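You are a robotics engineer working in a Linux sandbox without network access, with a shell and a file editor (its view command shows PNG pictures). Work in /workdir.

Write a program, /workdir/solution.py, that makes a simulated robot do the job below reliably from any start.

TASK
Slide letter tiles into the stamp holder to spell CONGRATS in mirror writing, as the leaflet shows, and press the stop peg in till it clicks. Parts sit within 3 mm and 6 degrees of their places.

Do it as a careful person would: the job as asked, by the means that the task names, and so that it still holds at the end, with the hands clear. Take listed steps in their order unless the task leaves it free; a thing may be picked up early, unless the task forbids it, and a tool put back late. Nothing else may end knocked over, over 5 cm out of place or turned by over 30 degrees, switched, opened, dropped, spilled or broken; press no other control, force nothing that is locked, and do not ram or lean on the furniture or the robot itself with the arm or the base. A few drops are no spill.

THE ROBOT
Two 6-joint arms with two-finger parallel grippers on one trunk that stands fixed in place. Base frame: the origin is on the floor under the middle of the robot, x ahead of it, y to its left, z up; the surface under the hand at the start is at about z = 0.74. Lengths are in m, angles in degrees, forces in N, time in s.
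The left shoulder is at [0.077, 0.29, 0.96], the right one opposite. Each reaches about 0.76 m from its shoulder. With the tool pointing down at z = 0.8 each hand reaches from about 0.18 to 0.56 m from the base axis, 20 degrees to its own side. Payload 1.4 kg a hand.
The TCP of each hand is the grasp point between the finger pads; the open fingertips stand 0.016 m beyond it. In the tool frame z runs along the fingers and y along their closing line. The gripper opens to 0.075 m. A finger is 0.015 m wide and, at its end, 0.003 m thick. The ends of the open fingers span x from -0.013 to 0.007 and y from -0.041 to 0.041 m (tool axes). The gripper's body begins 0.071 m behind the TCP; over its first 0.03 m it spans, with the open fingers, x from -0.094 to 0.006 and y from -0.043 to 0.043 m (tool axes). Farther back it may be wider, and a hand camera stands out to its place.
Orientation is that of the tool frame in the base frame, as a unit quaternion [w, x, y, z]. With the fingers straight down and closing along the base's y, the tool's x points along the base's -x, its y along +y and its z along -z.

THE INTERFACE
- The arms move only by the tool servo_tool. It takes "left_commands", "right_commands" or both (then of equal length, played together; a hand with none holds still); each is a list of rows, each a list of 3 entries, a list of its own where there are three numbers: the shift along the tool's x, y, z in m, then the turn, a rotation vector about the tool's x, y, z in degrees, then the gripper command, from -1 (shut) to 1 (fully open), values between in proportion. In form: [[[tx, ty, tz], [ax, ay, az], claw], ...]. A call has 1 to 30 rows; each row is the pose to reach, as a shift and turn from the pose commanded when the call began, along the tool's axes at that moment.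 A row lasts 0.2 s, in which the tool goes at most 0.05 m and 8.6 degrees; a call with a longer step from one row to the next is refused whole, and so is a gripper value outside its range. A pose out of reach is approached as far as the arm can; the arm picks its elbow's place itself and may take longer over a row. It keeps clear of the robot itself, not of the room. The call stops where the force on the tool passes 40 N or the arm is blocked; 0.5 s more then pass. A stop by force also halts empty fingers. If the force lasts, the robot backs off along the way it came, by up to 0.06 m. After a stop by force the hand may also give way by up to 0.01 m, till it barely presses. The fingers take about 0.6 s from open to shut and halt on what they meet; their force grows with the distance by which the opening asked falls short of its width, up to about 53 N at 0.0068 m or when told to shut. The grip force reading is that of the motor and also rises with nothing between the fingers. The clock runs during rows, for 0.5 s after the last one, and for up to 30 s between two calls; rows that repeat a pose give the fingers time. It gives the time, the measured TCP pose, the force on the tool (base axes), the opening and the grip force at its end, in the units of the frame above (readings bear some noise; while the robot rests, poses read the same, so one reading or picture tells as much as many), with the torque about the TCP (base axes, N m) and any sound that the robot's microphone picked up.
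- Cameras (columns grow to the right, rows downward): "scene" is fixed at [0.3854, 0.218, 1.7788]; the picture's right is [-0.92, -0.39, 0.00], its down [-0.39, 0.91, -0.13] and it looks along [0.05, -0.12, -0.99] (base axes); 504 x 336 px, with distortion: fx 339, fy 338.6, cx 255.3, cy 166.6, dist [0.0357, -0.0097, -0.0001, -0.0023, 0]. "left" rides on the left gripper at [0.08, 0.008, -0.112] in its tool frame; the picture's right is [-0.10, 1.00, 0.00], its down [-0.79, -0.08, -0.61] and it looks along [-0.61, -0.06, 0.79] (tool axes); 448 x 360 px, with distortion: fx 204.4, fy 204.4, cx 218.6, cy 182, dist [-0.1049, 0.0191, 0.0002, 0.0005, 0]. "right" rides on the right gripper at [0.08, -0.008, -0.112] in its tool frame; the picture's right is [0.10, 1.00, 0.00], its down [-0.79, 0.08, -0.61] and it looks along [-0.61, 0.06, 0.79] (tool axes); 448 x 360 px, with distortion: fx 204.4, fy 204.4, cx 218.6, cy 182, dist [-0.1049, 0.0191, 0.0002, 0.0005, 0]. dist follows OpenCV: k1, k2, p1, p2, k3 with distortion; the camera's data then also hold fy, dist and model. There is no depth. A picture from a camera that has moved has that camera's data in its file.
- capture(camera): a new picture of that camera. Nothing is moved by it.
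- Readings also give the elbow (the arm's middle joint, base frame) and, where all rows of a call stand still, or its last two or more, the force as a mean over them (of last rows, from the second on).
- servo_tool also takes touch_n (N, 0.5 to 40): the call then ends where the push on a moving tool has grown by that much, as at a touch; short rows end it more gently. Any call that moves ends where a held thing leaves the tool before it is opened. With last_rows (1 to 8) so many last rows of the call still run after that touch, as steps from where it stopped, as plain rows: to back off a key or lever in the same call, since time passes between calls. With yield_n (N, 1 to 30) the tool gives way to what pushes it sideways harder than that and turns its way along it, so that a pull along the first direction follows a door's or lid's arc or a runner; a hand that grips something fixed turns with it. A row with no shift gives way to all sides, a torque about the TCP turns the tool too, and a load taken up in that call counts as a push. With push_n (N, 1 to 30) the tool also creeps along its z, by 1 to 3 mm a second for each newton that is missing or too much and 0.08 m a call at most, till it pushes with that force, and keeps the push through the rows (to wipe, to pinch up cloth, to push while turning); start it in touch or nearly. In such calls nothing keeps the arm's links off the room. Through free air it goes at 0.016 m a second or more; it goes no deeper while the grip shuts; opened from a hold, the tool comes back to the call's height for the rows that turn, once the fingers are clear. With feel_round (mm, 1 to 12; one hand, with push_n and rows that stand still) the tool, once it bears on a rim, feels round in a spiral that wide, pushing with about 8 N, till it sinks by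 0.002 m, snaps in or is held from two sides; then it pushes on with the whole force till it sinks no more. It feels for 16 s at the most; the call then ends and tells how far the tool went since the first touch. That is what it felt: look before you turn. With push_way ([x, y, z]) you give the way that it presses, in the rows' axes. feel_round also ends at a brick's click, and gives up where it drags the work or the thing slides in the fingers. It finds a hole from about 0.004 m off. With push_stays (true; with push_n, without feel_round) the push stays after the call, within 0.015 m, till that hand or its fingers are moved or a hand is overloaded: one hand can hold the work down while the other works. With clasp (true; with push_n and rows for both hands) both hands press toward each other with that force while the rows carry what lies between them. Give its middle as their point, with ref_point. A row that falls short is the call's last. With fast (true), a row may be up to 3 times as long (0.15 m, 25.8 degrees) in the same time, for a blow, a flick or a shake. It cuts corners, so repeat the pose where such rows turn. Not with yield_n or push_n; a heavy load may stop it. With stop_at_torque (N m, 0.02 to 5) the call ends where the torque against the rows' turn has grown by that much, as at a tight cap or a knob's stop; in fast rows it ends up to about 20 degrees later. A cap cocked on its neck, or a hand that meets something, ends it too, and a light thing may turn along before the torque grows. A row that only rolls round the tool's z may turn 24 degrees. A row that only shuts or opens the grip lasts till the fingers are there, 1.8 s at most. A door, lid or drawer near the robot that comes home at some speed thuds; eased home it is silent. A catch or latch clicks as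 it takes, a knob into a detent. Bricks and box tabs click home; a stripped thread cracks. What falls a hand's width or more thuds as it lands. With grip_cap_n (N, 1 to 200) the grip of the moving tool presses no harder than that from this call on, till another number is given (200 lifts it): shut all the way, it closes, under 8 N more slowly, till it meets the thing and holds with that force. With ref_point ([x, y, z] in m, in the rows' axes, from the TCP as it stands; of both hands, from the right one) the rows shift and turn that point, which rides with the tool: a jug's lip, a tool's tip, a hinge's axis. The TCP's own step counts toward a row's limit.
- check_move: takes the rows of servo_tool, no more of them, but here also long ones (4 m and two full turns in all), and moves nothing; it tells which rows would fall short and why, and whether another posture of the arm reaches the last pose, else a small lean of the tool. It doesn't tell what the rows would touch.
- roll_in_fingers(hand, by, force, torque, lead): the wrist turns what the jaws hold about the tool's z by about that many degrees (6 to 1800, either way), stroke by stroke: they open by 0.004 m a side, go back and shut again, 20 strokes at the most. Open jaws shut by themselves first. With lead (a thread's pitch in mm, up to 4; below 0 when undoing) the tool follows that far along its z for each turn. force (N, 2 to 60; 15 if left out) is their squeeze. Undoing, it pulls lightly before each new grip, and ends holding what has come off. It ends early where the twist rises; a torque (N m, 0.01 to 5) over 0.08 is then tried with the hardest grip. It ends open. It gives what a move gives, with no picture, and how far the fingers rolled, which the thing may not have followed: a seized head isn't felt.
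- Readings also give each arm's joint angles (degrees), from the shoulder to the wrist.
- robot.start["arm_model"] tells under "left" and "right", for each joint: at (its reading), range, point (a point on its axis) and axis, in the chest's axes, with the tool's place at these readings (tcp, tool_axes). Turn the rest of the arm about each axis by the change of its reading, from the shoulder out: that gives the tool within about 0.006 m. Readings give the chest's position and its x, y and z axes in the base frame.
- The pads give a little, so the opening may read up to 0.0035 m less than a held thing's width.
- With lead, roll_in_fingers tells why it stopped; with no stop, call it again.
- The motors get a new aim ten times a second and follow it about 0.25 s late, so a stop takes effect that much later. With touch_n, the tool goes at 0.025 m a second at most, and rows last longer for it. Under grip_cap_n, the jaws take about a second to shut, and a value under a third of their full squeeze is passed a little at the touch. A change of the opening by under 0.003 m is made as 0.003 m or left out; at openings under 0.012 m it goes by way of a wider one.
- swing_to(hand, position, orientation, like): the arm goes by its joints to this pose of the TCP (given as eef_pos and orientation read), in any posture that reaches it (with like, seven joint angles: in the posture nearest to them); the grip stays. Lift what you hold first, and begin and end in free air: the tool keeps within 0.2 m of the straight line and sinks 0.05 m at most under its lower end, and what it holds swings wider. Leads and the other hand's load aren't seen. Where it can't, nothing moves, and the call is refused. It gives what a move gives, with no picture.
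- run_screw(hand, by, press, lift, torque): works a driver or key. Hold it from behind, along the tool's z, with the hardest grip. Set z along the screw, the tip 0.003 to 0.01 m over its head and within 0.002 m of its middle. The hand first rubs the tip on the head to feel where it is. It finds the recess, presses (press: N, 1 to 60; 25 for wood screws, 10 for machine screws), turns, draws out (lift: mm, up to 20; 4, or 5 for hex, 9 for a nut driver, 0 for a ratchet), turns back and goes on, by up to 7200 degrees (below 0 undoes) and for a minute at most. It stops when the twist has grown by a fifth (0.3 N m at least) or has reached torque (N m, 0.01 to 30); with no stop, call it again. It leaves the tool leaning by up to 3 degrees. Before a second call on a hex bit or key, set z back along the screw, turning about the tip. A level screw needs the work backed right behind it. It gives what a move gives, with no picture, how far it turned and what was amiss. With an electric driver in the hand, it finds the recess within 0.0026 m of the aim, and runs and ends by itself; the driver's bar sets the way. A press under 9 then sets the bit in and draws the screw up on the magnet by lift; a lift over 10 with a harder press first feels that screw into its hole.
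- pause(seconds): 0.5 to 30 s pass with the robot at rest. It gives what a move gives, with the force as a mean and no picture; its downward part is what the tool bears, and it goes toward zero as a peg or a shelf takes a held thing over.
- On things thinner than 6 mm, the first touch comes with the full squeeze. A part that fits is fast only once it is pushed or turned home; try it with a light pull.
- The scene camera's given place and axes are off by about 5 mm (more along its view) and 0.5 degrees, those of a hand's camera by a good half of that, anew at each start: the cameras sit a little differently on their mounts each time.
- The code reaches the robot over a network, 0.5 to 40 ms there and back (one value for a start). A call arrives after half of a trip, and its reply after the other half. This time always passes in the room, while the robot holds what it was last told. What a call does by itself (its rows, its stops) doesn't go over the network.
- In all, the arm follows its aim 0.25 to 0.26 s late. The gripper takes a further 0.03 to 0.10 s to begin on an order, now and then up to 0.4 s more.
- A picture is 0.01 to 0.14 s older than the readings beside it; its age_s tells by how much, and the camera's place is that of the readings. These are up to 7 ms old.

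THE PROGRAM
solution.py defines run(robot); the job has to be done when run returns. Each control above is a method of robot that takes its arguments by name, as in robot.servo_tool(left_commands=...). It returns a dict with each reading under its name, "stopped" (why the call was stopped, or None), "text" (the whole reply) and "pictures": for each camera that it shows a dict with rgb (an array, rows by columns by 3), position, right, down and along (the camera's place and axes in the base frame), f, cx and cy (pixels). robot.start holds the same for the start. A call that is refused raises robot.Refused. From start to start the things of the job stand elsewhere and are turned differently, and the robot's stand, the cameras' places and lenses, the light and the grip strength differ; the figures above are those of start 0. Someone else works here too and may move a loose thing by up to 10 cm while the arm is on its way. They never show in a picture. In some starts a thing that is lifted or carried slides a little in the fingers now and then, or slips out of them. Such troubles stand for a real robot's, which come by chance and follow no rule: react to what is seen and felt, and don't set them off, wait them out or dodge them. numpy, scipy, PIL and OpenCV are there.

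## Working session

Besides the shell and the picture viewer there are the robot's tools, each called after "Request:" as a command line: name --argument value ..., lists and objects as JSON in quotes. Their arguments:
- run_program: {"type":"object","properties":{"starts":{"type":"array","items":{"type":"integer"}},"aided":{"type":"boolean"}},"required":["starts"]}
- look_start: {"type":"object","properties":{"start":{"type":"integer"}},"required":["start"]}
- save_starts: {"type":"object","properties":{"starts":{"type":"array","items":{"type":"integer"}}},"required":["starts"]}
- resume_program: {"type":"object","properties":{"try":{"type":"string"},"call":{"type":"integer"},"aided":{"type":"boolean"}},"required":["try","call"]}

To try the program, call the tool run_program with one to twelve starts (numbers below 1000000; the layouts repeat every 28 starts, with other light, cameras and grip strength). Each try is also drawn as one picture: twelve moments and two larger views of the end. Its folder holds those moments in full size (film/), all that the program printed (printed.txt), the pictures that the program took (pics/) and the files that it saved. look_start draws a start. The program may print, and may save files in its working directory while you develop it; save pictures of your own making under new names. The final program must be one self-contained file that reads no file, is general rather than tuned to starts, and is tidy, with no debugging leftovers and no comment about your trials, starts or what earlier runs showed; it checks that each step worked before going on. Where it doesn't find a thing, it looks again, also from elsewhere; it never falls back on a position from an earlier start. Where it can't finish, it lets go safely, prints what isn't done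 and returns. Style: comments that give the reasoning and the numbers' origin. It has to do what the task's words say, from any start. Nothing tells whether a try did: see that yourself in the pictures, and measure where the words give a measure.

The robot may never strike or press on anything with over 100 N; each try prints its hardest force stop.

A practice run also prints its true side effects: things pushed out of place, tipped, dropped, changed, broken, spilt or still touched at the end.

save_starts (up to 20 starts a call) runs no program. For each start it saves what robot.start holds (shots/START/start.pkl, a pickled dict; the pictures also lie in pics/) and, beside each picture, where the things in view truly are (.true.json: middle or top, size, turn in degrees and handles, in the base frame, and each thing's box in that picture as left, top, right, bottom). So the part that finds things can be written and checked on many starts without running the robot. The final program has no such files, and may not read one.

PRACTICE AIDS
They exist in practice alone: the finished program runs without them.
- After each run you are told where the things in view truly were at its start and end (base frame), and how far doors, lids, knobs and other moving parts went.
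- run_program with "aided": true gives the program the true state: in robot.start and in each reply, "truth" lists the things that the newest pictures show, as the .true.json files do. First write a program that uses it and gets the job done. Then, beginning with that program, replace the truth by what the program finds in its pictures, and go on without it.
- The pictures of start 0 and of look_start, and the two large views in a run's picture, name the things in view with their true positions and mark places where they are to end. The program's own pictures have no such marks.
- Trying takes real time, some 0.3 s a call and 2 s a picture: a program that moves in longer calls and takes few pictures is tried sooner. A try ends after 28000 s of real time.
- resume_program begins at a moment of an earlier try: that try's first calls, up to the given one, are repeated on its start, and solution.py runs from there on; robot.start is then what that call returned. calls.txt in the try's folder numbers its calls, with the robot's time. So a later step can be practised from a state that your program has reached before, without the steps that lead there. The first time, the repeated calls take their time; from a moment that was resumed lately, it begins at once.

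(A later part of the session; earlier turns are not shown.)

```bash
cd /workdir; cat dev/parts/e_plan.py dev/parts/f_arm.py
```

```text
# ------------------------------------------------------------------------- planning

NARROW, WIDE = 38, 54  # openings: 8 or 16 mm to spare on either side of a tile or the knob
SET_X, LET_GO_X = 110, 88  # a tile is set down at the bay's wide mouth and drawn in from there
PLACES = {name: STOP + HALF + 2 * HALF * i for i, name in enumerate(WORD)}
MIDDLE = np.array([400, 0, 0])  # both arms reach this easily
# The plate that the arms stand on, their feet, and the box round a hand that the robot
# keeps clear of these; all as check_move shows them.
TRUNK = Solid(box(-200, 160, -480, 480, 100, 142),
              *(prism(arc(60, y, 60, 60), 100, 300) for y in (-300, 300)))
GUARD = np.vstack([box(-94, 6, -72, 72, -140, -120), box(-94, 6, -72, 72, -90, -70), CAMERA])


def raised(pose, height):
    return frame(np.multiply.outer(height, Z)) @ pose


def combinations(*ranges):
    return np.array(list(itertools.product(*ranges)), float).T


def fingertips(yaw, tilt, lean, height):
    """Tool poses with the shut fingertips over the origin, their lowest corner at this height."""
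    poses = hanging((0, 0, 0), yaw, tilt, lean) @ frame((-1, 0, -TIP))
    return raised(poses, height - apply(poses, np.vstack(gripper(0)[:2]))[..., 2].min(-1))


def grips(name):
    """Tool poses, in a thing's frame, that hold it; and a cost, least when nearly upright.

    The fingertips stay 8.5 mm above its underside, 4 mm clear of the bay's walls.
    """
    yaw, tilt = combinations(range(0, 360, 15 if name == "peg" else 90), range(-30, 51, 5))
    poses = hanging((0, 0, 0), yaw, tilt) @ frame((0, 0, 6 - TIP))
    lowest = apply(poses, finger(0))[..., 2].min(-1)
    return raised(poses, 8.5 + PIN * (name == "peg") - lowest), ((tilt - 5) / 35) ** 2


def pushers():
    """Poses of the shut fingers against a tile's rear face, in its frame; and a cost.

    Side by side they push it squarely. Their tips ride just above the holder's lips.
    """
    yaw, tilt, lean = combinations(range(0, 360, 15), range(-30, 46, 15), range(-30, 31, 15))
    poses = fingertips(yaw, tilt, lean, 8)
    ribs = np.linspace(finger(0)[:8], finger(0)[8:], 77).reshape(-1, 3)
    x, y, z = np.moveaxis(apply(poses, np.vstack([ribs, ribs * MIRROR])), -1, 0)
    x[z > TILE_TOP] = np.inf
    front = x < x.min(1, keepdims=True) + 1
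    poses[:, 0, 3] += HALF - x.min(1)
    poses[:, 1, 3] -= (y * front).sum(1) / front.sum(1)
    return poses, 2 * np.sin(np.radians(yaw)) ** 2 + ((tilt - 5) / 45) ** 2 + (lean / 30) ** 2


class Trouble(Exception):
    """A step cannot be done, or did not go as planned."""


class Planner:
    """Chooses poses of a hand, by reach and by clearance from what the world holds."""

    def __init__(self, world):
        self.world, self.vacated, self.block = world, [], None
        self.random, self.doubt = np.random.default_rng(0), 0

    def resting(self):
        """The poses of the things that no hand holds."""
        world = self.world
        return {name: world.pose(name) for name in world.places if world.carrier(name) not in SIDE}

    def obstacles(self, skip):
        things = self.resting()
        if self.world.carrier("peg") == "room":
            self.block = frame((*things["peg"][:2, 3], 0))
        solids = [(SOLIDS[name], pose) for name, pose in things.items() if name not in skip]
        return solids + [(BLOCK, self.block)] * (self.block is not None)

    def room_at(self, spots, skip):
        """How far spots on the table are from all things."""
        return np.min([solid.distance(apply(inv(pose), spots * (1, 1, 0) + 2 * Z))
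                       for solid, pose in self.obstacles(skip)], 0)

    def ground(self):
        """Points of the table where things of the job stand or stood."""
        points = [apply(pose, SOLIDS[name].corners if name == "holder" else np.zeros((1, 3)))
                  for name, pose in self.resting().items()]
        return np.vstack(self.vacated + points)[:, :2]

    def beyond(self, points, robot=True):
        """How far points lie outside the area that these, and the robot's front, span."""
        front = [(60, 300), (60, -300), (400, 130), (400, -130)] * robot
        fence = ConvexHull([*self.ground(), *front]).equations
        return (points[..., :2] @ fence[:, :2].T + fence[:, 2]).max(-1)

    def clearance(self, tools, width, held=None, skip=()):
        """The least gap between the hand, with what it holds, and anything else."""
        parts = [*gripper(width), CAMERA]
        if held:
            parts.append(apply(self.world.local(held), SOLIDS[held].corners))
        hand = Solid(*parts)
        points = apply(tools, hand.corners)
        # Outside that area stand the walls and the leaflet, which leans back by 20 degrees.
        gap = np.minimum(points[..., 2], 40 + 0.36 * points[..., 2] - self.beyond(points)).min(-1)
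        gap = np.minimum(gap, TRUNK.distance(apply(tools, GUARD)).min(-1))
        for solid, pose in self.obstacles(skip):
            local = inv(pose) @ tools
            near = norm(local[:, :2, 3]) < 300
            if near.any():
                gaps = hand.distance(apply(inv(local[near]), solid.corners)), solid.distance(apply(local[near], hand.corners))
                gap[near] = np.minimum(gap[near], np.hstack(gaps).min(-1))
        return gap

    def strain(self, hand, tools):
        """How near to its limits the arm is at each pose; inf out of reach."""
        q = self.world.joints(hand, tools)
        short = norm(self.world.tool(hand, q)[..., :3, 3] - tools[..., :3, 3])
        return np.where((slack(q) > 2) & (short < 1), 3 * np.exp(-np.abs(slack(q)) / 12), np.inf)

    def cost(self, hand, tools, width, skip):
        cost = self.strain(hand, tools)
        reached = np.isfinite(cost)
        if reached.any():
            gap = self.clearance(tools[reached], width, skip=skip)
            cost[reached] += np.where(gap > 2, 3 * np.exp(-np.abs(gap) / 4), np.inf)
        return cost

    def choose(self, costs):
        """The hand and index of the least cost, or None. After failures, chance has a say."""
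        costs = {hand: cost + self.doubt * self.random.random(cost.shape) for hand, cost in costs.items()}
        hand = min(costs, key=lambda hand: costs[hand].min())
        return (hand, costs[hand].argmin()) if np.isfinite(costs[hand].min()) else None

    def line(self, hand, q, tool, step):
        """Joint angles that take the TCP straight to a pose; the joints share the turn evenly."""
        world = self.world
        start, end = world.tool(hand, q)[:3, 3], world.joints(hand, tool)
        n = int(max(norm(tool[:3, 3] - start) / step, np.abs(end - q).max() / 6)) + 1
        poses = world.tool(hand, np.linspace(q, end, n + 1)[1:])
        poses[:, :3, 3] = np.linspace(start, tool[:3, 3], n + 1)[1:]
        return np.clip(world.joints(hand, poses), LOW, HIGH)

    def route(self, hand, q, tool, width, held):
        """The lowest way up, across and down to a pose that keeps 14 mm clear, or else the best."""
        start, routes = self.world.tool(hand, q), []
        for height, inwards in itertools.product((0, 70, 95, 130, 180), (0, 0.5)):
            up, over = (raised(pose, max(0, height - pose[2, 3])) for pose in (start, tool))
            half = self.world.tool(hand, (self.world.joints(hand, up) + self.world.joints(hand, over)) / 2)
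            half[:3, 3] = (up + over)[:3, 3] / 2
            half[:2, 3] += inwards * (MIDDLE - half[:3, 3])[:2]
            legs = [q[None]]
            for pose in (up, half, over, tool):
                legs.append(self.line(hand, legs[-1][-1], pose, 20))
            gap = self.clearance(self.world.tool(hand, np.vstack([legs[1][-1], *legs[2:4]])), width, held).min()
            routes.append((gap - height / 100 - inwards, np.vstack(legs[1:])))
            if gap > 14:
                break
        return max(routes, key=lambda route: route[0])[1]

    def seats(self, name):
        """Where a thing goes into the holder, in the holder's frame, each way round that will do."""
        if name == "peg":
            return frame((HOLE, 0, FLOOR - PIN), np.outer(range(0, 360, 30), Z))
        return frame((SET_X, 0, FLOOR), np.outer((0, 180) if name in REVERSIBLE else (0,), Z))

    def seating(self, hand, name, holds):
        """The cost of seating a thing, each way round (rows), with each of these grips."""
        holder, poses = self.world.pose("holder"), self.seats(name)[:, None] @ holds
        inwards = frame((LET_GO_X + 8 - SET_X) * X * (name != "peg"))
        return np.maximum(self.strain(hand, holder @ poses), self.cost(hand, holder @ inwards @ poses, NARROW, [name]))

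    def grip(self, name):
        """The hand and grip to take a thing with, best one that can seat it too; or None."""
        holds, own = grips(name)
        detour = np.inf if name == "peg" else 6  # the peg cannot be stood down on the way
        choice = self.choose({hand: own + self.cost(hand, self.world.pose(name) @ holds, NARROW, [name])
                              + np.minimum(self.seating(hand, name, holds).min(0), detour) for hand in SIDE})
        return choice and (choice[0], holds[choice[1]])

    def stopover(self, hand, name):
        """Where to stand a held tile down so that the next grip can seat it."""
        holds, own = grips(name)
        x, y, yaw = self.random.uniform((200, -350, 0), (620, 350, 360), (6000, 3)).T
        poses = frame(np.transpose([x, y, 0 * x]), np.outer(yaw, Z))
        poses = poses[(self.room_at(poses[:, :3, 3], [name]) > 36) & (self.beyond(poses[:, :3, 3], False) < 0)][:250]
        cost = self.cost(hand, poses @ inv(self.world.local(name)), NARROW, [name])
        later = {other: own + self.seating(other, name, holds).min(0) for other in SIDE}
        rough = cost + np.min([(later[other] + self.strain(other, poses[:, None] @ holds)).min(1) for other in SIDE], 0)
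        best = np.argsort(rough)[:20]
        cost = cost[best] + np.min([(later[other] + self.cost(other, poses[best, None] @ holds, NARROW, [name])).min(1)
                                    for other in SIDE], 0)
        if np.isinf(cost).all():
            raise Trouble(f"no place was found to take {name} from anew")
        return poses[best[cost.argmin()]]

    def drag(self, name):
        """The hand, its pose on a tile's top, and a free way to drag it towards the middle."""
        place = self.world.pose(name)[:3, 3]
        angle, length = combinations(range(-75, 76, 15), (25, 45, 70, 95))
        ways = turn(Z, angle)[:, :3, :3] @ unit(MIDDLE - place) * length[:, None]
        room = self.room_at(place + np.linspace(ways / 4, ways, 7), [name])
        free = (room.min(0) > 23) & (self.beyond(place + ways, False) < 5)
        way = ways[np.argmin(norm(place + ways - MIDDLE) + 3 * np.maximum(36 - room[-1], 0) + 1000 * ~free)]
        yaw, tilt, lean = combinations(range(0, 360, 15), range(-30, 61, 10), range(-50, 51, 10))
        # Pressed a little behind its middle, it slides and does not tip.
        tools = frame(place - 4 * unit(way)) @ fingertips(yaw, tilt, lean, LETTER_Z)
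        choice = self.choose({hand: (tilt**2 + lean**2) / 50**2
                              + np.max([self.cost(hand, frame(t * way) @ tools, 0, [name]) for t in (0, 0.5, 1)], 0)
                              for hand in SIDE})
        if not choice or not free.any():
            raise Trouble(f"{name} is out of reach")
        return choice[0], tools[choice[1]], way

    def push(self, name):
        """The hand and pusher that slide a tile from where it is to its place."""
        poses, own = pushers()
        ends = [self.world.pose("holder") @ frame((x, 0, FLOOR)) @ poses
                for x in (self.world.local(name)[0, 3] + 12, PLACES[name] - 4)]
        choice = self.choose({hand: own + np.max([self.cost(hand, end, 0, [name, "holder"]) for end in ends], 0)
                              for hand in SIDE})
        if not choice:
            raise Trouble(f"no hand can push {name} home")
        return choice[0], poses[choice[1]]

    def sight(self, picture, tools, spots):
        """The chance that a tile at each spot would be read from each of these tool poses."""
        lens = self.world.lens(picture.hand)
        cameras, local = tools @ lens, apply(inv(tools), spots)
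        chance = np.clip((picture.detail(cameras[:, None], spots) - 0.25) / 0.25, 0, 0.9)
        chance *= picture.shows(apply(inv(lens), local), 25)
        chance[chance > 0] *= picture.gripper.entry(lens[:3, 3], local[chance > 0], 10) > 1
        return chance

    def view(self, picture, spots, weights):
        """The safe pose, of many drawn by chance, that shows most of these spots; and its worth."""
        hand = picture.hand
        x, y, z, yaw, tilt, lean = self.random.uniform((200, -400, 70, -110, -25, -25), (700, 400, 160, 110, 35, 25), (2000, 6)).T
        yaw += np.degrees(np.arctan2(y - shoulder(hand)[1], x))
        tools = hanging(np.transpose([x, y, z]), yaw, tilt, lean)
        tools = tools[(self.strain(hand, tools) < 1.5) & (self.beyond(tools[:, :3, 3]) < 20)]
        worth = np.concatenate([self.sight(picture, some, spots) @ weights for some in np.array_split(tools, 20)])
        best = np.argsort(-worth)[:100]
        worth = np.where(self.clearance(tools[best], WIDE) > 15, worth[best], -1)
        return worth.max(), hand, tools[best[worth.argmax()]]


# --------------------------------------------------------------------------- motion

STIFFNESS = np.array([1.4, 1.4, 1.4, 0.5, 0.175, 0.175])  # N m per degree of command


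class Arm:
    """Drives one arm by its joints, making up for their friction."""

    def __init__(self, robot, hand):
        self.robot, self.hand = robot, hand
        self.note(robot.start)
        self.aim, self.opening, self.parked = self.q, FULL_WIDTH, False

    def note(self, reply):
        self.reply, self.q = reply, read_joints(self.hand, reply)
        self.width = 1000 * reply[self.hand + "_grip_width"]

    def swing(self, q):
        """Go to these joint angles. Unlike rows, this does not build on the last command."""
        tool, s = forward(self.hand, q), -SIDE[self.hand]
        self.note(self.robot.swing_to(
            hand=self.hand, position=((tool[:3, 3] + TABLE) / 1000).tolist(),
            orientation=np.roll(Rotation.from_matrix(tool[:3, :3]).as_quat(), 1).tolist(),
            like=np.array([s * q[0], q[1], 0, q[2], q[3], s * q[4] + 90, s * q[5]]).tolist()))
        self.aim = q

    def send(self, aims):
        """Command these joint angles, a row each, or more where a step is too long for one."""
        rows = [self.aim]
        for aim in np.clip(aims, LOW - 3, HIGH + 3):
            step = twist(inv(forward(self.hand, rows[-1])) @ forward(self.hand, aim))
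            count = int(max(norm(step[:3]) / 40, norm(step[3:]) / 7.5)) + 1
            rows.extend(np.linspace(rows[-1], aim, count + 1)[1:])
        claw, self.heard = 2 * self.opening / FULL_WIDTH - 1, ""
        for first in range(1, len(rows), 30):
            some = np.array(rows[first:first + 30])
            steps = twist(inv(forward(self.hand, self.aim)) @ forward(self.hand, some))
            commands = [[(step[:3] / 1000).tolist(), step[3:].tolist(), claw] for step in steps]
            self.note(self.robot.servo_tool(**{self.hand + "_commands": commands}))
            self.aim, self.parked = some[-1], False
            self.heard += str(self.reply.get("heard", ""))
            if self.reply["stopped"]:
                self.aim = self.q
                raise Trouble(self.reply["stopped"])
            if "out of reach" in self.reply["text"]:
                raise Trouble(f"the {self.hand} arm fell short")

    def lead(self, q, way):
        """How far ahead a joint's command must be as it moves this way (-1 to 1).

        The shoulder's friction grows with its load; it and the elbow also sag a little.
        """
        lag = np.array([0.36, 0.41, 0.95, 0.8, 0.75, 0.82]) + 0.11 * load(q) * (0, 1, 0, 0, 0, 0)
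        return way * lag - (0, 0.25, 0.15, 0, 0, 0)

    def follow(self, path):
        """Move through these joint angles and come to rest."""
        way = np.clip(np.diff(path, axis=0, prepend=self.q[None]) / 0.03, -1, 1)
        aims = path + self.lead(path, way)
        self.send(np.vstack([aims, aims[-1]]))

    def grip(self, opening):
        self.opening = opening
        self.send([self.aim] * 2)
```

```bash
cd /workdir; cat dev/parts/g_job.py; cat dev/data.py dev/mont.py dev/t9.py; cat dev/build.py
```

```text
# -------------------------------------------------------------------------- the job

# Views for the left hand (x, y, z, yaw, tilt, lean); the right one's mirror them. They keep
# high and near the robot, and turn the wrist every way, which brings out the arm's errors.
SURVEY = [(270, 190, 160, 0, -5, 0), (330, 170, 130, 70, 5, -15), (400, 130, 125, -5, 18, 0),
          (400, 60, 115, 60, 0, -22), (410, -10, 115, -115, 0, 22), (310, 80, 110, -30, -20, 0),
          (290, -30, 150, -75, 5, 5), (400, -50, 150, -30, 15, -15)]
SUBSETS = [list(some) for n in range(1, 5) for some in itertools.combinations(range(6), n)]
LEAST_STEP = np.array([0.15, 0.45, 0.45, 0.45, 0.45, 0.45])  # of a joint that breaks loose
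SEEN = 0.55  # of a thing's edges; where it truly is, 0.7 or more are found


class Job:
    def __init__(self, robot):
        self.robot, self.world = robot, World(robot.start)
        self.plan = Planner(self.world)
        self.arms = {hand: Arm(robot, hand) for hand in SIDE}
        self.pictures, self.lost, self.done = [], {}, set()

    # ---- moving

    def tool(self, arm):
        return self.world.tool(arm.hand, arm.q, arm.aim)

    def held(self, arm):
        return next((name for name in self.world.places if self.world.carrier(name) == arm.hand), None)

    def glide(self, arm, tool, step=10):
        arm.follow(self.plan.line(arm.hand, arm.q, tool, step))

    def rise(self, arm, height=28):
        self.glide(arm, raised(self.tool(arm), height))

    def travel(self, arm, tool):
        arm.follow(self.plan.route(arm.hand, arm.q, tool, max(arm.width, arm.opening), self.held(arm)))

    def park(self, arm):
        """Fold an arm up over its own foot, out of the other's way."""
        if not arm.parked:
            q = np.array([20.0 * SIDE[arm.hand], -15, 85, 80, 0, 0])
            if self.world.places:
                self.travel(arm, self.world.tool(arm.hand, q))
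            arm.swing(q)
            arm.parked = True

    def use(self, hand):
        self.park(self.arms["left" if hand == "right" else "right"])
        return self.arms[hand]

    def settle(self, arm, goal, point, tolerance):
        """Nudge a frame that rides on the tool to the goal; tells whether it was there already.

        The joints stick and slip, so only those few are moved that help the most.
        """
        extra = np.zeros(6)
        for nudges in range(8):
            miss = twist(inv(self.tool(arm) @ point) @ goal) / tolerance
            if np.abs(miss).max() < 1:
                break
            moves = jacobian(arm.hand, arm.q, point) / np.reshape(tolerance, (6, 1))
            steps = np.zeros((len(SUBSETS), 6))
            for step, some in zip(steps, SUBSETS):
                best = np.linalg.lstsq(moves[:, some], miss, rcond=None)[0]
                step[some] = np.sign(best) * np.maximum(np.abs(best), LEAST_STEP[some])
            scatter = (steps != 0) @ (LEAST_STEP / 3 * norm(moves.T)) ** 2
            step = steps[np.argmin(norm(miss - steps @ moves.T) ** 2 + scatter)]
            before, way = arm.q, np.sign(step)
            arm.send([np.where(way, arm.q + step + arm.lead(arm.q, way) + way * extra, arm.aim)] * 2)
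            extra = np.where(np.abs(arm.q - before) < 0.08, extra + 0.2 * np.abs(way), 0)
        return nudges == 0

    def press(self, arm, point, force):
        """Bear on something with a force (N, in the room's axes) at a frame on the tool.

        Each joint is commanded ahead by its share of the load, so nothing pushes sideways.
        """
        moves = (self.tool(arm) @ point)[:3, :3] @ jacobian(arm.hand, arm.q, point)[:3]
        ahead = np.degrees(force @ moves / 1000) / STIFFNESS
        aim = arm.q + ahead + arm.lead(arm.q, np.clip(ahead, -1, 1))
        arm.send([*np.linspace(arm.aim, aim, 4)[1:], aim])

    # ---- looking

    def snap(self, arm):
        data = self.robot.capture(camera=arm.hand)["pictures"][arm.hand]
        self.pictures.append(Picture(data, arm.hand, arm.q, arm.aim, arm.width))
        return self.world.update(self.pictures[-1])

    def confirm(self, arm, *names):
        """Take a picture. A thing that is not where it should be is lost from now on."""
        shares = self.snap(arm)
        for name in names:
            if shares.get(name, 1) < SEEN:
                if name != "holder" and self.world.carrier(name) != arm.hand:
                    self.lose(name, self.world.pose(name))
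                raise Trouble(f"{name} is not where it should be")

    def lose(self, name, pose):
        self.plan.vacated.append(pose[:3, 3])
        self.lost[name] = len(self.pictures), pose[None, :2, 3]
        del self.world.places[name]

    def survey(self):
        for arm in self.arms.values():
            self.park(arm)
        for hand, s in SIDE.items():
            arm = self.use(hand)
            arm.opening = 0
            for x, y, z, yaw, tilt, lean in SURVEY:
                q = backward(hand, hanging((x, s * y, z), s * yaw, tilt, s * lean), LOW[2])
                arm.follow(np.linspace(arm.q, q, int(np.abs(q - arm.q).max() / 5) + 3)[1:])
                self.snap(arm)
        self.world.find_holder(self.pictures)
        for picture in self.pictures:
            self.world.update(picture)

    def search(self, name):
        """Look, view by view, at what has not been seen well since the thing went missing."""
        world, plan = self.world, self.plan
        since, around = self.lost.get(name, (0, plan.ground()))
        spots = combinations(range(135, 790, 30), range(-495, 500, 30), [10]).T
        weights = np.exp(-norm(spots[:, None, :2] - around).min(1) / 100)
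        for _ in range(10):
            for p in self.pictures[since:]:
                weights *= 1 - plan.sight(p, world.tool(p.hand, p.q, p.aim)[None], spots)[0]
            since = len(self.pictures)
            last = {picture.hand: picture for picture in self.pictures}
            _, hand, tool = max((plan.view(p, spots, weights) for p in last.values()), key=lambda view: view[0])
            arm = self.use(hand)
            self.travel(arm, tool)
            self.snap(arm)
            if world.carrier(name):
                return
        self.lost[name] = since, plan.ground()
        raise Trouble(f"{name} was not found")

    # ---- handling

    def take(self, name):
        """Pick a thing up; a tile that no grip can reach is dragged nearer instead."""
        world, plan = self.world, self.plan
        choice = plan.grip(name)
        if not choice:
            return self.drag(name)
        arm, hold = self.use(choice[0]), choice[1]
        tool = world.pose(name) @ hold
        arm.opening = WIDE if plan.clearance(tool[None], WIDE + 8, skip=[name])[0] > 3 else NARROW
        self.travel(arm, raised(tool, 30))
        self.confirm(arm, name)
        if norm((world.pose(name) @ hold - tool)[:3, 3]) > 15 or np.isinf(plan.cost(arm.hand, (world.pose(name) @ hold)[None], NARROW - 6, [name])[0]):
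            return None  # something has moved: plan anew
        self.settle(arm, raised(world.pose(name), 30), inv(hold), (3, 3, 8, 3, 3, 4))
        self.glide(arm, world.pose(name) @ hold, 5)
        for _ in range(3):
            self.confirm(arm, name)
            if self.settle(arm, world.pose(name), inv(hold), (2, 2, 1.5, 2, 2, 3)):
                break
        arm.grip(0)
        pose = world.pose(name)
        if not 17 < arm.width < 26:
            self.lose(name, pose)
            raise Trouble(f"the fingers missed {name}")
        plan.vacated.append(pose[:3, 3])
        # The jaws centre it and square it up, about all but their closing line.
        local = inv(self.tool(arm)) @ pose
        local[1, 3] = 0
        square = np.round(local[1, :3]) if name != "peg" else unit(local[1, :3] * (1, 1, 0))
        local = local @ frame(rotation=np.degrees(np.cross(local[1, :3], square)))
        world.put(name, local, [*(1.2 - 0.7 * np.abs(square)), *(0.5 + 1.5 * np.abs(square))], arm.hand)
        self.rise(arm)
        self.confirm(arm, name)

    def drag(self, name):
        world = self.world
        hand, tool, way = self.plan.drag(name)
        arm, hold = self.use(hand), inv(world.pose(name)) @ tool
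        arm.opening = WIDE
        self.travel(arm, raised(tool, 35))
        self.confirm(arm, name)
        if norm((world.pose(name) @ hold - tool)[:3, 3]) > 15:
            return
        arm.opening, tool = 0, world.pose(name) @ hold
        self.glide(arm, raised(tool, 8), 5)
        self.settle(arm, raised(world.pose(name), 8), inv(hold), (2, 2, 3, 3, 3, 3))
        self.glide(arm, raised(tool, -8), 4)
        self.glide(arm, frame(way) @ raised(tool, -8), 6)
        self.rise(arm, 40)
        self.lose(name, frame(way) @ world.pose(name))
        arm.grip(WIDE)
        self.snap(arm)

    def stand_down(self, arm, name):
        """Put a held tile on the table, turned so that another grip can seat it."""
        world = self.world
        pose = self.plan.stopover(arm.hand, name)
        self.travel(arm, raised(pose, 25) @ inv(world.local(name)))
        self.confirm(arm, name)
        if self.plan.room_at(pose[None, :3, 3], [name])[0] < 26:
            return
        self.glide(arm, raised(pose, -3) @ inv(world.local(name)), 5)
        pose = world.pose(name, self.tool(arm))
        arm.grip(NARROW)
        world.put(name, frame((*pose[:2, 3], 0), heading(pose) * Z), flat(2, 2))
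        self.rise(arm)
        self.confirm(arm, name)

    def seat(self, name):
        """Bring a held thing over its seat and put it in."""
        world, arm = self.world, self.arms[self.world.carrier(name)]
        costs = self.plan.seating(arm.hand, name, inv(world.local(name))[None])
        if np.isinf(costs).all():
            return self.stand_down(arm, name)
        seat = self.plan.seats(name)[costs.argmin()]

        def goal(z, x=0):
            return world.pose("holder") @ frame((x, 0, z)) @ seat

        def tool(z, x=0):
            return goal(z, x) @ inv(world.local(name))

        # It is lined up 4 mm above the bay's walls, or the hole's rim.
        above, tolerance = (12, (0.8, 0.8, 2, 1.5, 1.5, 10)) if name == "peg" else (8, (3, 0.8, 2, 1.5, 1.5, 1.5))
        self.travel(arm, tool(above + 22))
        self.confirm(arm, name, "holder")
        self.glide(arm, tool(above), 6)
        for _ in range(4):
            self.confirm(arm, name, "holder")
            if self.settle(arm, goal(above), world.local(name), tolerance):
                break
        if name == "peg":
            self.glide(arm, tool(PIN - 5), 3)
            self.lock(arm)
        else:
            self.glide(arm, tool(-2), 4)
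            self.glide(arm, tool(-2, LET_GO_X - SET_X), 6)
            self.let_go(arm, name, seat)

    def felt(self, arm, name):
        """Look at a held thing that has touched the holder; gives its place there."""
        self.world.loosen(name, (0.5, 0.3, 0.5, 1, 1, 1))
        self.world.loosen("holder", flat(0.3, 0.2))
        self.confirm(arm, name, "holder")
        return (inv(self.world.pose("holder")) @ self.world.pose(name, self.tool(arm)))[:3, 3]

    def let_go(self, arm, name, seat):
        x, y, z = self.felt(arm, name)
        if z > WALL_TOP or x > END - 4 or abs(y) > 3.5:
            raise Trouble(f"{name} did not go in between the bay's walls")
        arm.grip(NARROW)
        self.world.put(name, frame((x - SET_X) * X) @ seat, (1.5, 0.7, 0, 0, 0, 2), "holder")
        self.rise(arm)
        self.confirm(arm, name)

    def lock(self, arm, name="peg"):
        """Press the peg, which stands on its hole, ever harder till it clicks."""
        world = self.world
        x, y, _ = self.felt(arm, name)
        if np.hypot(x - HOLE, y) > 1.8:
            raise Trouble("the peg missed its hole")
        for force in range(6, 39, 3):
            self.press(arm, world.local(name), -force * Z)
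            if arm.heard:
                break
        clicked = arm.heard
        self.press(arm, world.local(name), 0 * Z)
        self.felt(arm, name)
        arm.grip(NARROW)
        world.put(name, frame((HOLE, 0, FLOOR - PIN)), (0.2, 0.2, 3, 0, 0, 0), "holder")
        self.rise(arm)
        self.confirm(arm, name)
        if clicked:
            self.done.add(name)

    def slide(self, name):
        """Push a tile along the slot, up against the stop or the tile before it."""
        world = self.world
        hand, pusher = self.plan.push(name)
        arm = self.use(hand)

        def tool(x, z=0):
            return world.pose("holder") @ frame((x, 0, FLOOR + z)) @ pusher

        arm.opening = WIDE
        self.travel(arm, tool(world.local(name)[0, 3] + 12, 30))
        self.confirm(arm, name, "holder")
        arm.grip(0)
        self.glide(arm, tool(world.local(name)[0, 3] + 12), 6)
        # The soft arm turns 8 mm too far into a few newtons.
        self.glide(arm, tool(PLACES[name] - 8))
        reached = (inv(world.pose("holder")) @ self.tool(arm) @ inv(pusher))[0, 3]
        self.glide(arm, tool(reached + 6), 6)
        self.rise(arm, 35)
        arm.grip(WIDE)
        turned = 180 * round(heading(world.local(name)) / 180)
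        world.put(name, frame((max(reached, PLACES[name]), 0, FLOOR), turned * Z), (3, 0.3, 0, 0, 0, 1), "holder")
        world.loosen("holder", flat(1, 0.5))
        self.confirm(arm, name, "holder")
        if world.local(name)[0, 3] > PLACES[name] + 1.5:
            raise Trouble(f"{name} stopped short of its place")
        self.done.add(name)

    def recover(self):
        """Lift the working hand clear, and find out whether it still holds its thing."""
        for arm in self.arms.values():
            if not arm.parked:
                name = self.held(arm)
                if name and arm.width < 15:
                    self.lose(name, self.world.pose(name, self.tool(arm)))
                if not self.held(arm):
                    arm.grip(max(arm.opening, NARROW * (arm.width > 5)))
                self.rise(arm, np.clip(85 - self.tool(arm)[2, 3], 0, 45))
                arm.swing(arm.q)
                if name and self.held(arm):
                    self.world.loosen(name, (3, 3, 3, 5, 5, 5))
                self.snap(arm)

    def finish(self, name):
        """Do whatever a thing needs next, till it is in its place."""
        self.plan.doubt = 0
        for _ in range(20):
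            carrier = self.world.carrier(name)
            step = {None: self.search, "room": self.take, "holder": self.slide}.get(carrier, self.seat)
            try:
                step(name)
            except Trouble as trouble:
                print(trouble)
                self.plan.doubt += 0.5
                if self.plan.doubt > 2:
                    return False
                self.recover()
            if name in self.done:
                return True
        return False

    def run(self):
        self.survey()
        for name in [*WORD, "peg"]:
            if not self.finish(name):
                print("not done:", name)
                break
        for arm in self.arms.values():
            self.park(arm)


def run(robot):
    Job(robot).run()
import sys,pickle,glob,time; sys.path.insert(0,'/workdir/dev')
import build
from main import *
np.set_printoptions(suppress=True,precision=2,linewidth=200)
def truths(tr):
    T={}
    for t in tr:
        n=t['name']; n=n[7].upper() if 'tile' in n else {'stamp holder':'holder','teal stop peg':'peg'}.get(n)
        if n: T[n]=frame([t['centre'][0]*1e3,t['centre'][1]*1e3,round(t['foot_top_z'][0]*1e3-740)],t['yaw']*Z)
    return T
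def survey(run):
    log=pickle.load(open(f'/workdir/runs/{run}/log.pkl','rb')); T={}
    if isinstance(log,dict): log=log['log']
    else: log=[dict(hand=e['arm'],q=read_joints(e['arm'],e['last']),aim=e['qc'],reply=e['last'],pic=e['r']['pictures'][e['cam']],truth=e['r']['truth'],width=e['last'][e['arm']+'_grip_width']*1e3) for e in log if e['kind']=='cap' and e['cam']==e['arm']]
    for e in log: T={**T,**truths(e['truth'])}; e['T']=T
    for e in log: e['T']={**T,**e['T']}; e['P']=Picture(e['pic'],e['hand'],e['q'],e['aim'],e['width'])
    return log
RUNS=[r.split('/')[-1] for r in sorted(glob.glob('/workdir/runs/01[23]_*'))]
def told(p): return frame(room(p['position']),Rotation.from_matrix(np.array([p['right'],p['down'],p['along']]).T).as_rotvec(degrees=True))
import sys,cv2,numpy as np,glob,os
# usage: mont.py out cols scale rot files...
out,cols,sc,rot=sys.argv[1],int(sys.argv[2]),float(sys.argv[3]),int(sys.argv[4])
ims=[]
for f in sys.argv[5:]:
    im=cv2.imread(f)
    if rot and 'scene' not in f: im=im[::-1,::-1].copy()
    im=cv2.resize(im,(int(448*sc),int(360*sc)),interpolation=cv2.INTER_CUBIC)
    cv2.putText(im,os.path.basename(f)[:-4],(4,16),0,0.5,(0,255,255),1); ims.append(im)
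while len(ims)%cols: ims.append(ims[0]*0)
cv2.imwrite(out,np.vstack([np.hstack(ims[i:i+cols]) for i in range(0,len(ims),cols)]))
from data import *
import lay
from t3 import start_of
def true_world(s):
    W=World(start_of(f'start{s}')); T=truths(lay.truth(s).values())
    for n,p in T.items(): W.put(n,p,flat(1,1))
    W.block=frame((*T['peg'][:2,3],0)); W.trodden=[p[:3,3] for n,p in T.items()]+list(apply(T['holder'],box(-END,END,-FLANK,FLANK,0,0)))
    return W,T
if __name__=='__main__':
  PU,PC=pushers()
  for s in range(28):
    W,T=true_world(s); P=Planner(W); out=[]; t0=time.time()
    for i,n in enumerate([*WORD,'peg']):
        G,c=grips(n); pick={h:P.cost(h,T[n]@G,OPEN,skip=[n])+c for h in SIDE}; seat={h:P.seating(h,n,G).min(0) for h in SIDE}
        d=min((pick[h]+seat[h]).min() for h in SIDE); pk=min(pick[h].min() for h in SIDE); st=min((seat[h]+c).min() for h in SIDE)
        o=n+(' %.0f'%d if np.isfinite(d) else ' via' if np.isfinite(pk) else ' FAR')+('' if np.isfinite(st) else ' NOSEAT')
        if n!='peg':
            W.put(n,frame((PLACES[n],0,FLOOR)),flat(1,1),'holder')
            if i in (0,7):
                pc=min((PC+np.max([P.cost(h,T['holder']@frame((x,0,FLOOR))@PU,0,skip=[n,'holder']) for x in (LET_GO_X+12,PLACES[n])],0)).min() for h in SIDE); o+=' push %.1f'%pc
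        out.append(o)
    print(s,' | '.join(out),round(time.time()-t0))
import glob
open('/workdir/dev/main.py','w').write(''.join(open(f).read() for f in sorted(glob.glob('/workdir/dev/parts/[a-z]_*.py'))).rstrip()+'\n')
```

```bash
cd /workdir; cat runs/017_start9/trace.txt | cut -c1-220; echo; cat runs/017_start12/trace.txt | cut -c1-220; ls runs/017_start12 runs/017_start12/pics | head -60
```

```text
   4 survey l  w0.0  F [0.2 1.1 2.2] strain [ 0.   1.8 -0.4 -0.8  1.  -0.6]
   6 survey l  w0.0  F [ 2.9 -1.9 -0.2] strain [ 0.7 -1.2  0.8 -1.2 -0.5 -0.7]
   8 survey l  w0.0  F [-3.   2.8 -0.2] strain [-0.5  1.3 -1.2  0.9 -1.   1.1]
  10 survey l  w0.0  F [ 5.  -1.4 -0.4] strain [-0.5 -1.5  0.8 -1.1  0.8 -0.9]
  13 survey l  w0.0  F [-1.5  3.6  0.3] strain [-0.4  1.1 -0.7  0.9 -0.8  1.2]
  15 survey l  w0.0  F [-4.1  2.9  0.7] strain [ 0.5  1.4 -0.9  1.   1.  -1. ]
  17 survey l  w0.0  F [ 2.2 -3.7 -0.1] strain [-0.3 -2.   1.2 -1.5 -0.9  0.9]
  19 survey l  w0.0  F [-4.9  4.  -1.3] strain [ 0.3  2.2 -2.2 -0.6  1.2 -0.9]
  23 survey r  w0.0  F [ 0.9 -0.3  0.8] strain [ 0.4  0.8  0.2 -0.4 -0.8  1. ]
  25 survey r  w0.0  F [ 2.5  2.6 -0.9] strain [-0.2 -1.3  0.9 -0.8  0.9  1.1]
  27 survey r  w0.0  F [-3.9 -1.7 -0.2] strain [ 0.7  1.2 -1.2  0.7  0.8 -0.9]
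  29 survey r  w0.0  F [ 3.7  1.  -0.7] strain [ 0.4 -1.6  0.9 -1.3 -0.6  1. ]
  32 survey r  w0.0  F [-2.4 -2.2  1. ] strain [ 0.4  1.3 -0.9  0.7  0.7 -1.2]
  34 survey r  w0.0  F [-4.4 -2.9  0.8] strain [-0.2  1.6 -1.5  1.5 -0.8  1.4]
  36 survey r  w0.0  F [ 2.7  3.9 -0.1] strain [ 0.4 -1.8  1.  -1.1  0.9 -0.8]
  38 survey r  w0.0  F [-5.  -4.4 -0.2] strain [ 0.   0.9  0.1 -1.5 -0.8  0.9]
== take ['S'] at call 38
  43 take l S w54.4 share 0.92 h 0.93 inhand [31.8 -6.2 54.4] true [-124.7   80.6] z0 yaw17 tilt0 F [-1.4  0.5  0.7] strain [-0.3  0.9 -1.1  1.1  0.4  0.4]
  46 take l S w54.4 share 0.58 h 0.91 inhand [ 3.9 -1.1 23.8] true [-124.7   80.6] z0 yaw17 tilt0 F [-2.2  1.4  1.2] strain [ 0.1  1.6  0.5 -1.5  1.   1. ]
  52 take l S w54.4 share 0.72 h 0.95 inhand [10.1  0.6 24.5] true [-124.7   80.6] z0 yaw17 tilt0 F [-4.1  2.8  0.9] strain [ 0.   1.1 -0.6  0.7  0.5 -0.8]
  55 take l S w20.8 share 0.74 h 1.00 inhand [10.   0.2 25. ] true [-124.8   82. ] z26 yaw18 tilt0 F [-1.9  0.5 -3.3] strain [ 0.1 -2.9 -0.1  0.4 -0.5  0.7]
== seat ['S'] at call 55
  57 seat l S w20.8 share 0.68 h 0.72 est [107.9   0.3  40.2  -0.4  -0.2 179.6] true [107.7   0.4] z39 yaw0 tilt3 F [ 2.  -3.3 -0.4] strain [-0.1 -1.2  1.  -1.  -0.5 -0.5]
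  59 seat l S w20.8 share 0.81 h 0.70 est [ 107.9   -2.3   23.3    0.5    0.3 -179.9] true [107.2  -1.7] z22 yaw1 tilt3 F [0.5 0.  1.2] strain [-0.5  1.6  0.5 -1.1 -1.  -0.9]
  67 seat l S w20.8 share 0.81 h 0.71 est [ 110.9   -0.5   20.2    0.7    1.5 -180. ] true [110.6  -0.8] z19 yaw0 tilt3 F [-0.7 -0.2  1.4] strain [ 0.5  1.2  0.5  0.9 -0.8 -0.8]
  70 let_go l S w20.8 share 0.70 h 0.79 est [109.8   1.4  15.9  -5.6  -1.2 177.9] true [109.   2.] z14 yaw-2 tilt4 F [-2.9 -0.8  6.9] strain [ 1.5  1.6  0.9  0.9 -1.7  1.4]
!! trouble S did not go in between the bay's walls
== recover [] at call 70
  73 recover l S w20.8 share 0.49 h 0.85 est [110.1   0.   56.5  -6.4  -3.3 175. ] true [109.1   0.5] z54 yaw-2 tilt4 F [ 0.4 -0.1  0.4] strain [-0.  -0.1 -0.1 -0.   0.1  0. ]
== seat ['S'] at call 73
  75 seat l S w20.8 share 0.57 h 0.89 est [111.    2.1  45.4  -3.4  -1.6 178.4] true [109.7   2.7] z43 yaw2 tilt5 F [-1.3  0.1 -1.2] strain [-0.2  0.1 -0.6  0.7 -0.8 -0.7]
  77 seat l S w20.8 share 0.80 h 0.80 est [108.4  -1.1  23.8   0.1   0.1 180. ] true [107.8  -1. ] z21 yaw4 tilt6 F [-1.1  2.5  0.6] strain [-0.4  1.6 -0.7 -1.  -0.9 -0.9]
  85 seat l S w20.8 share 0.80 h 0.75 est [110.7  -0.6  20.5   0.2  -0.8 180. ] true [109.9  -0.1] z18 yaw4 tilt6 F [ 2.4 -4.2 -1.5] strain [ 0.2 -2.2  0.4 -0.5  0.9  1.1]
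  88 let_go l S w20.8 share 0.76 h 0.73 est [109.6   1.2  16.5  -4.2  -0.5 178.3] true [109.   2.] z14 yaw2 tilt6 F [-2.3 -3.6  6.5] strain [ 1.5  1.2  1.2 -1.  -1.8  1.4]
!! trouble S did not go in between the bay's walls
== recover [] at call 88
  91 recover l S w20.8 share 0.56 h 0.90 est [110.    1.4  56.9  -6.2  -1.4 178.1] true [108.4   1.2] z54 yaw2 tilt6 F [-0.5  0.8 -0.9] strain [-0.1 -0.1 -0.   0.   0.  -0. ]
== seat ['S'] at call 91
  93 seat l S w20.8 share 0.60 h 0.93 est [109.3  -1.9  46.7  -0.1   0.3 179.2] true [108.6  -1.6] z43 yaw3 tilt7 F [-1.1  2.3 -0.2] strain [-0.1  0.5 -0.9  0.1 -0.8 -0.6]
  95 seat l S w20.8 share 0.83 h 0.82 est [ 109.3   -2.7   21.8   -0.4   -0.9 -179.8] true [107.9  -2.4] z19 yaw4 tilt8 F [0.5 0.5 1.7] strain [-0.2  1.3  0.9 -1.5 -0.8 -0.7]
 103 seat l S w20.8 share 0.83 h 0.80 est [111.1  -0.6  20.7  -0.4  -0.2 179.9] true [109.9  -0.1] z18 yaw4 tilt7 F [-0.4  0.6  2. ] strain [-0.2  1.2  0.6 -0.9 -1.  -0.9]
 106 let_go l S w20.8 share 0.76 h 0.72 est [110.2  -0.9  16.7  -4.8   0.7 178.3] true [109.2  -0.9] z14 yaw2 tilt7 F [-3.7 -1.3  6.2] strain [ 1.4  1.6  1.6 -2.1 -2.   1.4]
!! trouble S did not go in between the bay's walls
== recover [] at call 106
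 109 recover l S w20.8 share 0.60 h 0.92 est [106.5   0.1  55.2  -5.    0.9 177.5] true [104.9   0.2] z52 yaw2 tilt8 F [-1.3  0.5 -0.2] strain [-0.1 -0.1 -0.1 -0.1  0.1 -0. ]
== seat ['S'] at call 109
 111 seat l S w20.8 share 0.60 h 0.91 est [109.7  -2.9  47.6  -0.1   1.4 179.6] true [108.7  -3. ] z44 yaw4 tilt8 F [-0.3 -0.1  0.4] strain [-0.2  0.2 -0.1 -0.9 -0.8 -0.7]
 113 seat l S w20.8 share 0.81 h 0.81 est [109.8  -3.3  22.5  -0.4   1.2 179.7] true [109.3  -2.3] z19 yaw4 tilt8 F [-0.2 -0.7  1.5] strain [-0.1  1.4  0.8 -1.4 -1.  -0.9]
 120 seat l S w20.8 share 0.81 h 0.81 est [108.8  -0.8  20.6   0.1   0.6 179.7] true [108.5  -0.2] z17 yaw4 tilt7 F [0.9 1.  0.8] strain [-0.4  1.1  0.8 -1.2 -1.   0.8]
 122 seat l S w20.8 share 0.84 h 0.76 est [ 109.3    0.4   20.9    0.3   -0.2 -179.9] true [108.4   1.2] z17 yaw5 tilt7 F [0.  1.  1.5] strain [-0.5  1.1  0.8 -0.9 -1.  -0.8]
 125 let_go l S w20.8 share 0.72 h 0.70 est [105.9   0.3  16.9  -3.8  -0.3 178.6] true [104.8   1.7] z14 yaw3 tilt6 F [ 0.3 -4.1  2.9] strain [ 1.1  0.1  0.9 -1.  -1.5  1.2]
 128 let_go l S w37.8 share 0.78 h 0.94 est [ 102.2   -0.2   14.    -0.    -0.  -178.4] true [102.1   0. ] z14 yaw4 tilt0 F [ 0.  -0.3 -2.4] strain [-0.3 -1.5 -1.4  1.3  0.5 -0.1]
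== slide ['S'] at call 128
 133 slide r S w54.1 share 0.96 h 0.93 est [ 102.2    0.1   14.    -0.    -0.  -178. ] true [102.1   0. ] z14 yaw4 tilt0 F [-0.5 -1.1  1.2] strain [ 0.   0.6 -0.7 -0.5 -0.7 -0.8]
 140 slide r S w54.1 share 0.52 h 0.82 est [ -89.6   -0.2   14.    -0.    -0.  -180. ] true [-89.9  -1.3] z14 yaw0 tilt0 F [ 1.5  0.9 -1.8] strain [ 0.3 -2.2 -0.8  0.6  0.6  0.4]
!! trouble S is not where it should be
== recover [] at call 140
 144 recover r  w54.1  F [ 0.2  0.4 -0.7] strain [-0.1 -0.1  0.  -0.1 -0.   0. ]
== search ['S'] at call 144
 146 search r S w54.1 share 0.95 h 0.90 est [ -97.     5.2    0.    -0.    -0.  -179.2] true [-89.9  -1.3] z14 yaw0 tilt0 F [-4.8 -3.4 -1.9] strain [ 0.2 -0.  -0.1  0.5  0.3  0.6]
== take ['S'] at call 146
== drag ['S'] at call 146
!! trouble S is out of reach
end {}
cpu 17 calls 148

   4 survey l  w0.0  F [-0.7  1.1  1.5] strain [-0.2  0.8  0.3 -0.5  0.8 -0.5]
   6 survey l  w0.0  F [ 2.7 -2.5 -0.7] strain [ 0.5 -1.3  0.7 -0.5 -0.7 -0.9]
   8 survey l  w0.0  F [-3.7  2.7 -0.3] strain [-0.5  1.2 -1.2  0.8 -0.7  1. ]
  10 survey l  w0.0  F [ 4.9 -1.6 -0.6] strain [-0.3 -1.8  1.2 -1.1  1.  -0.8]
  13 survey l  w0.0  F [-1.8  3.6  0.4] strain [-0.3  1.3 -1.   0.9 -0.9  0.9]
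  15 survey l  w0.0  F [-4.2  2.7 -0.5] strain [ 0.2  1.3 -0.8  0.8  0.6 -0.9]
  17 survey l  w0.0  F [ 3.  -4.9  0.9] strain [-0.1 -1.5  0.6 -0.6 -0.8  0.9]
  19 survey l  w0.0  F [-4.9  3.7 -0.6] strain [ 0.1  1.7 -1.4 -0.7  1.2 -0.9]
  23 survey r  w0.0  F [0.4 0.  1.5] strain [ 0.2  0.8  0.4 -0.8 -0.8  1. ]
  25 survey r  w0.0  F [3.5 2.1 0.4] strain [-0.5 -0.7  0.8 -1.1  0.8  0.8]
  27 survey r  w0.0  F [-3.6 -2.7 -0.5] strain [ 0.3  0.8 -1.1  1.   0.7 -1.1]
  29 survey r  w0.0  F [ 3.7  1.1 -0.4] strain [ 0.4 -1.6  0.9 -1.  -0.7  1.3]
  32 survey r  w0.0  F [-2.8 -3.3  0.1] strain [ 0.4  1.3 -1.2  1.1  1.  -1. ]
  34 survey r  w0.0  F [-4.5 -2.8 -0.3] strain [-0.3  1.  -0.7  0.7 -0.9  1.1]
  36 survey r  w0.0  F [2.2 5.  0.8] strain [-0.  -1.8  1.  -0.9  0.6 -1.2]
  38 survey r  w0.0  F [-5.2 -4.3 -1.2] strain [-0.1  1.5 -1.5 -1.  -1.   1. ]
== take ['S'] at call 38
  44 take l S w54.2 share 0.78 h -1.00 inhand [42.1  6.9 40.8] true [-195.3  148. ] z0 yaw-2 tilt0 F [ 1.2 -1.8  0.2] strain [-0.3  1.3 -2.4  2.5 -0.9 -0.3]
  49 take l S w54.2 share 0.57 h -1.00 inhand [16.7  4.6 22.9] true [-195.3  148. ] z0 yaw-2 tilt0 F [-4.5  4.9  1.6] strain [ 0.1  0.5  1.9 -2.3 -0.9 -0.4]
  54 take l S w54.2 share 0.44 h -1.00 inhand [11.5 -1.2 20.5] true [-195.3  148. ] z0 yaw-2 tilt0 F [ 2.1 -2.1  0.5] strain [ 0.1  0.5  0.5 -0.8 -0.9 -0.5]
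!! trouble S is not where it should be
== recover [] at call 54
  58 recover l  w54.2  F [-0.6 -1.1  1.1] strain [-0.  -0.4  0.1 -0.5 -0.  -0. ]
== search ['S'] at call 58
  63 search r S w0.0 share 1.00 h 0.82 est [-195.2  149.7    0.     0.     0.    -1.7] true [-195.3  148. ] z0 yaw-2 tilt0 F [ 0.3  0.4 -0.8] strain [ 0.1  0.3 -1.2  0.6  0.7 -0.7]
== take ['S'] at call 63
  68 take l S w54.2 share 0.82 h -1.00 inhand [40.6  4.  41.9] true [-195.3  148. ] z0 yaw-2 tilt0 F [-3.4  3.6  0. ] strain [-0.1  0.2  0.   0.5 -0.8 -0.3]
  72 take l S w54.2 share 0.62 h -1.00 inhand [ 4.9 -4.8 17.1] true [-195.3  148. ] z0 yaw-2 tilt0 F [-2.8  2.7  2.4] strain [ 0.1  1.5 -0.2 -0.9 -1.   0.3]
  74 take l S w54.2 share 0.55 h -1.00 inhand [12.7  0.6 21.1] true [-195.3  148. ] z0 yaw-2 tilt0 F [-4.6  4.9  1.1] strain [ 0.1  1.4 -0.8  0.7 -0.9  0.3]
!! trouble S is not where it should be
== recover [] at call 74
  78 recover l  w54.2  F [ 1.  -0.8  0.9] strain [ 0.1 -0.1  0.5 -0.3  0.1  0. ]
== search ['S'] at call 78
  80 search l S w54.2  F [-2.4  2.1 -0.9] strain [ 0.2 -0.6 -0.2 -0.1  0.7  0.7]
  82 search l S w54.2  F [ 0.4 -0.5 -1.3] strain [-0.1 -0.6  0.  -0.1  0.2 -0.3]
  86 search r S w0.0 share 0.98 h 0.93 est [-195.3  149.6    0.     0.     0.   176.9] true [-195.3  148. ] z0 yaw-2 tilt0 F [-4.3 -1.9 -0.6] strain [ 0.1  0.2 -0.8  0.3 -0.9  0.7]
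== take ['S'] at call 86
  91 take l S w54.2 share 0.98 h 0.88 inhand [-35.3  -7.2  60.2] true [-195.3  148. ] z0 yaw-2 tilt0 F [-5.   5.2  1.2] strain [-0.3  1.4 -0.1  0.4 -0.7  0.7]
== take ['S'] at call 91
  94 take l S w54.2 share 0.80 h -1.00 inhand [22.1 -3.8 36.4] true [-195.3  148. ] z0 yaw-2 tilt0 F [ 0.6 -1.7  1.1] strain [-0.   0.5  0.8 -0.8 -0.8 -0.7]
  98 take l S w54.2 share 0.52 h -1.00 inhand [ 7.5 -4.  18.2] true [-195.3  148. ] z0 yaw-2 tilt0 F [-3.2  3.4  0.5] strain [-0.3  0.8  1.5 -2.1 -1.   0.3]
!! trouble S is not where it should be
== recover [] at call 98
 102 recover l  w54.2  F [ 2.3 -2.6 -0.1] strain [ 0.  -0.1  0.8 -0.6  0.   0. ]
== search ['S'] at call 102
 107 search r S w0.0 share 1.00 h -1.00 est [-195.1  149.8    0.     0.     0.    -1.4] true [-195.3  148. ] z0 yaw-2 tilt0 F [-4.7 -0.5 -1. ] strain [ 0.1  0.4 -1.3  0.9 -0.7  0.7]
== take ['S'] at call 107
 112 take l S w54.2 share 0.86 h -1.00 inhand [48.3  5.6 45.4] true [-195.3  148. ] z0 yaw-2 tilt0 F [-6.   5.8  0.3] strain [-0.3  1.8 -1.6  1.2 -1.  -0.2]
 116 take l S w54.2 share 0.59 h -1.00 inhand [10.1 -2.3 21.2] true [-195.3  148. ] z0 yaw-2 tilt0 F [-1.8  0.3  1.4] strain [ 0.2  1.9  0.  -0.7 -1.   0.5]
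 125 take l S w54.2 share 0.61 h -1.00 inhand [19.2  3.1 22.6] true [-195.3  148. ] z0 yaw-2 tilt0 F [ 1.  -0.5  1.7] strain [ 0.3  0.8  0.2  0.5 -1.  -0.4]
 127 take l S w54.2 share 0.47 h -1.00 inhand [11.5 -2.  19.6] true [-195.3  148. ] z0 yaw-2 tilt0 F [ 1.  -1.3  0.8] strain [ 0.3  0.9  0.3  0.6  0.8 -0.4]
!! trouble S is not where it should be
== recover [] at call 127
 131 recover l  w54.2  F [ 1.1 -0.9  0.6] strain [-0.   0.  -0.1 -0.1  0.   0.1]
== search ['S'] at call 131
 136 search r S w0.0 share 1.00 h 0.80 est [-195.9  149.7    0.     0.     0.    -4.5] true [-195.3  148. ] z0 yaw-2 tilt0 F [-5.8 -2.2 -1.6] strain [ 0.2  0.2 -0.6  0.5  0.3 -0.8]
== take ['S'] at call 136
 141 take l S w54.2 share 0.87 h -1.00 inhand [38.4  1.5 45.9] true [-195.3  148. ] z0 yaw-2 tilt0 F [-0.2 -0.2  0.4] strain [-0.2  1.  -1.5  0.9 -0.8 -0.3]
 143 take l S w54.2 share 0.63 h -1.00 inhand [13.3 -1.9 20.4] true [-195.3  148. ] z0 yaw-2 tilt0 F [-4.6  5.3  1.8] strain [-0.5  3.1 -4.   2.5 -1.2 -1. ]
 145 take l S w54.2 share 0.65 h -1.00 inhand [13.1  0.1 21.2] true [-195.3  148. ] z0 yaw-2 tilt0 F [-4.4  5.2  1.7] strain [-0.5  2.2 -2.1  1.5 -1.1 -1.1]
 148 take l S w21.1 share 0.88 h -1.00 inhand [13.7  0.2 21.7] true [-193.5  143.3] z20 yaw-2 tilt1 F [ 0.   1.3 -1.2] strain [ 0.2 -3.2  0.8 -0.2  0.8  0.6]
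== seat ['S'] at call 148
 151 seat l S w21.1 share 0.69 h 0.89 est [ 103.8   -1.7   38.8   -2.8   -1.6 -179.4] true [104.6  -0.5] z38 yaw-179 tilt3 F [ 1.3 -0.5  1.5] strain [-0.1  0.8  0.6 -0.5  1.3  0.7]
 153 seat l S w21.1 share 0.71 h 0.85 est [ 107.6   -1.1   20.7   -1.3   -0.6 -179.6] true [108.2  -0.4] z20 yaw-179 tilt2 F [0.2 0.  1.6] strain [-0.1  1.3  0.4 -0.3  1.3  1.1]
 155 seat l S w21.1 share 0.71 h 0.89 est [108.   -0.1  20.7   1.3  -0.  179.9] true [108.8   0.4] z21 yaw-179 tilt1 F [0.1 0.5 2.5] strain [-0.1  1.3  0.4 -0.4  1.5  0.9]
 158 let_go l S w21.1 share 0.49 h 0.89 est [ 90.9   0.8  14.    1.   -0.1 180. ] true [91.3  0.8] z14 yaw-179 tilt1 F [-4.2  2.5  0.8] strain [ 0.5  1.5 -1.1  0.8 -0.8  1.1]
!! trouble S is not where it should be
end {}
cpu 17 calls 161
runs/017_start12:
calls.txt
film
film.png
log.pkl
pics
printed.txt
solution.py
trace.txt

runs/017_start12/pics:
000_left.json
000_left.png
000_right.json
000_right.png
000_scene.json
000_scene.png
005_left.json
005_left.png
007_left.json
007_left.png
010_left.json
010_left.png
012_left.json
012_left.png
016_left.json
016_left.png
019_left.json
019_left.png
021_left.json
021_left.png
024_left.json
024_left.png
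029_right.json
029_right.png
032_right.json
032_right.png
034_right.json
034_right.png
037_right.json
037_right.png
041_right.json
041_right.png
044_right.json
044_right.png
046_right.json
046_right.png
049_right.json
049_right.png
057_left.json
057_left.png
063_left.json
063_left.png
068_left.json
068_left.png
073_left.json
073_left.png
080_right.json
080_right.png
087_left.json
```

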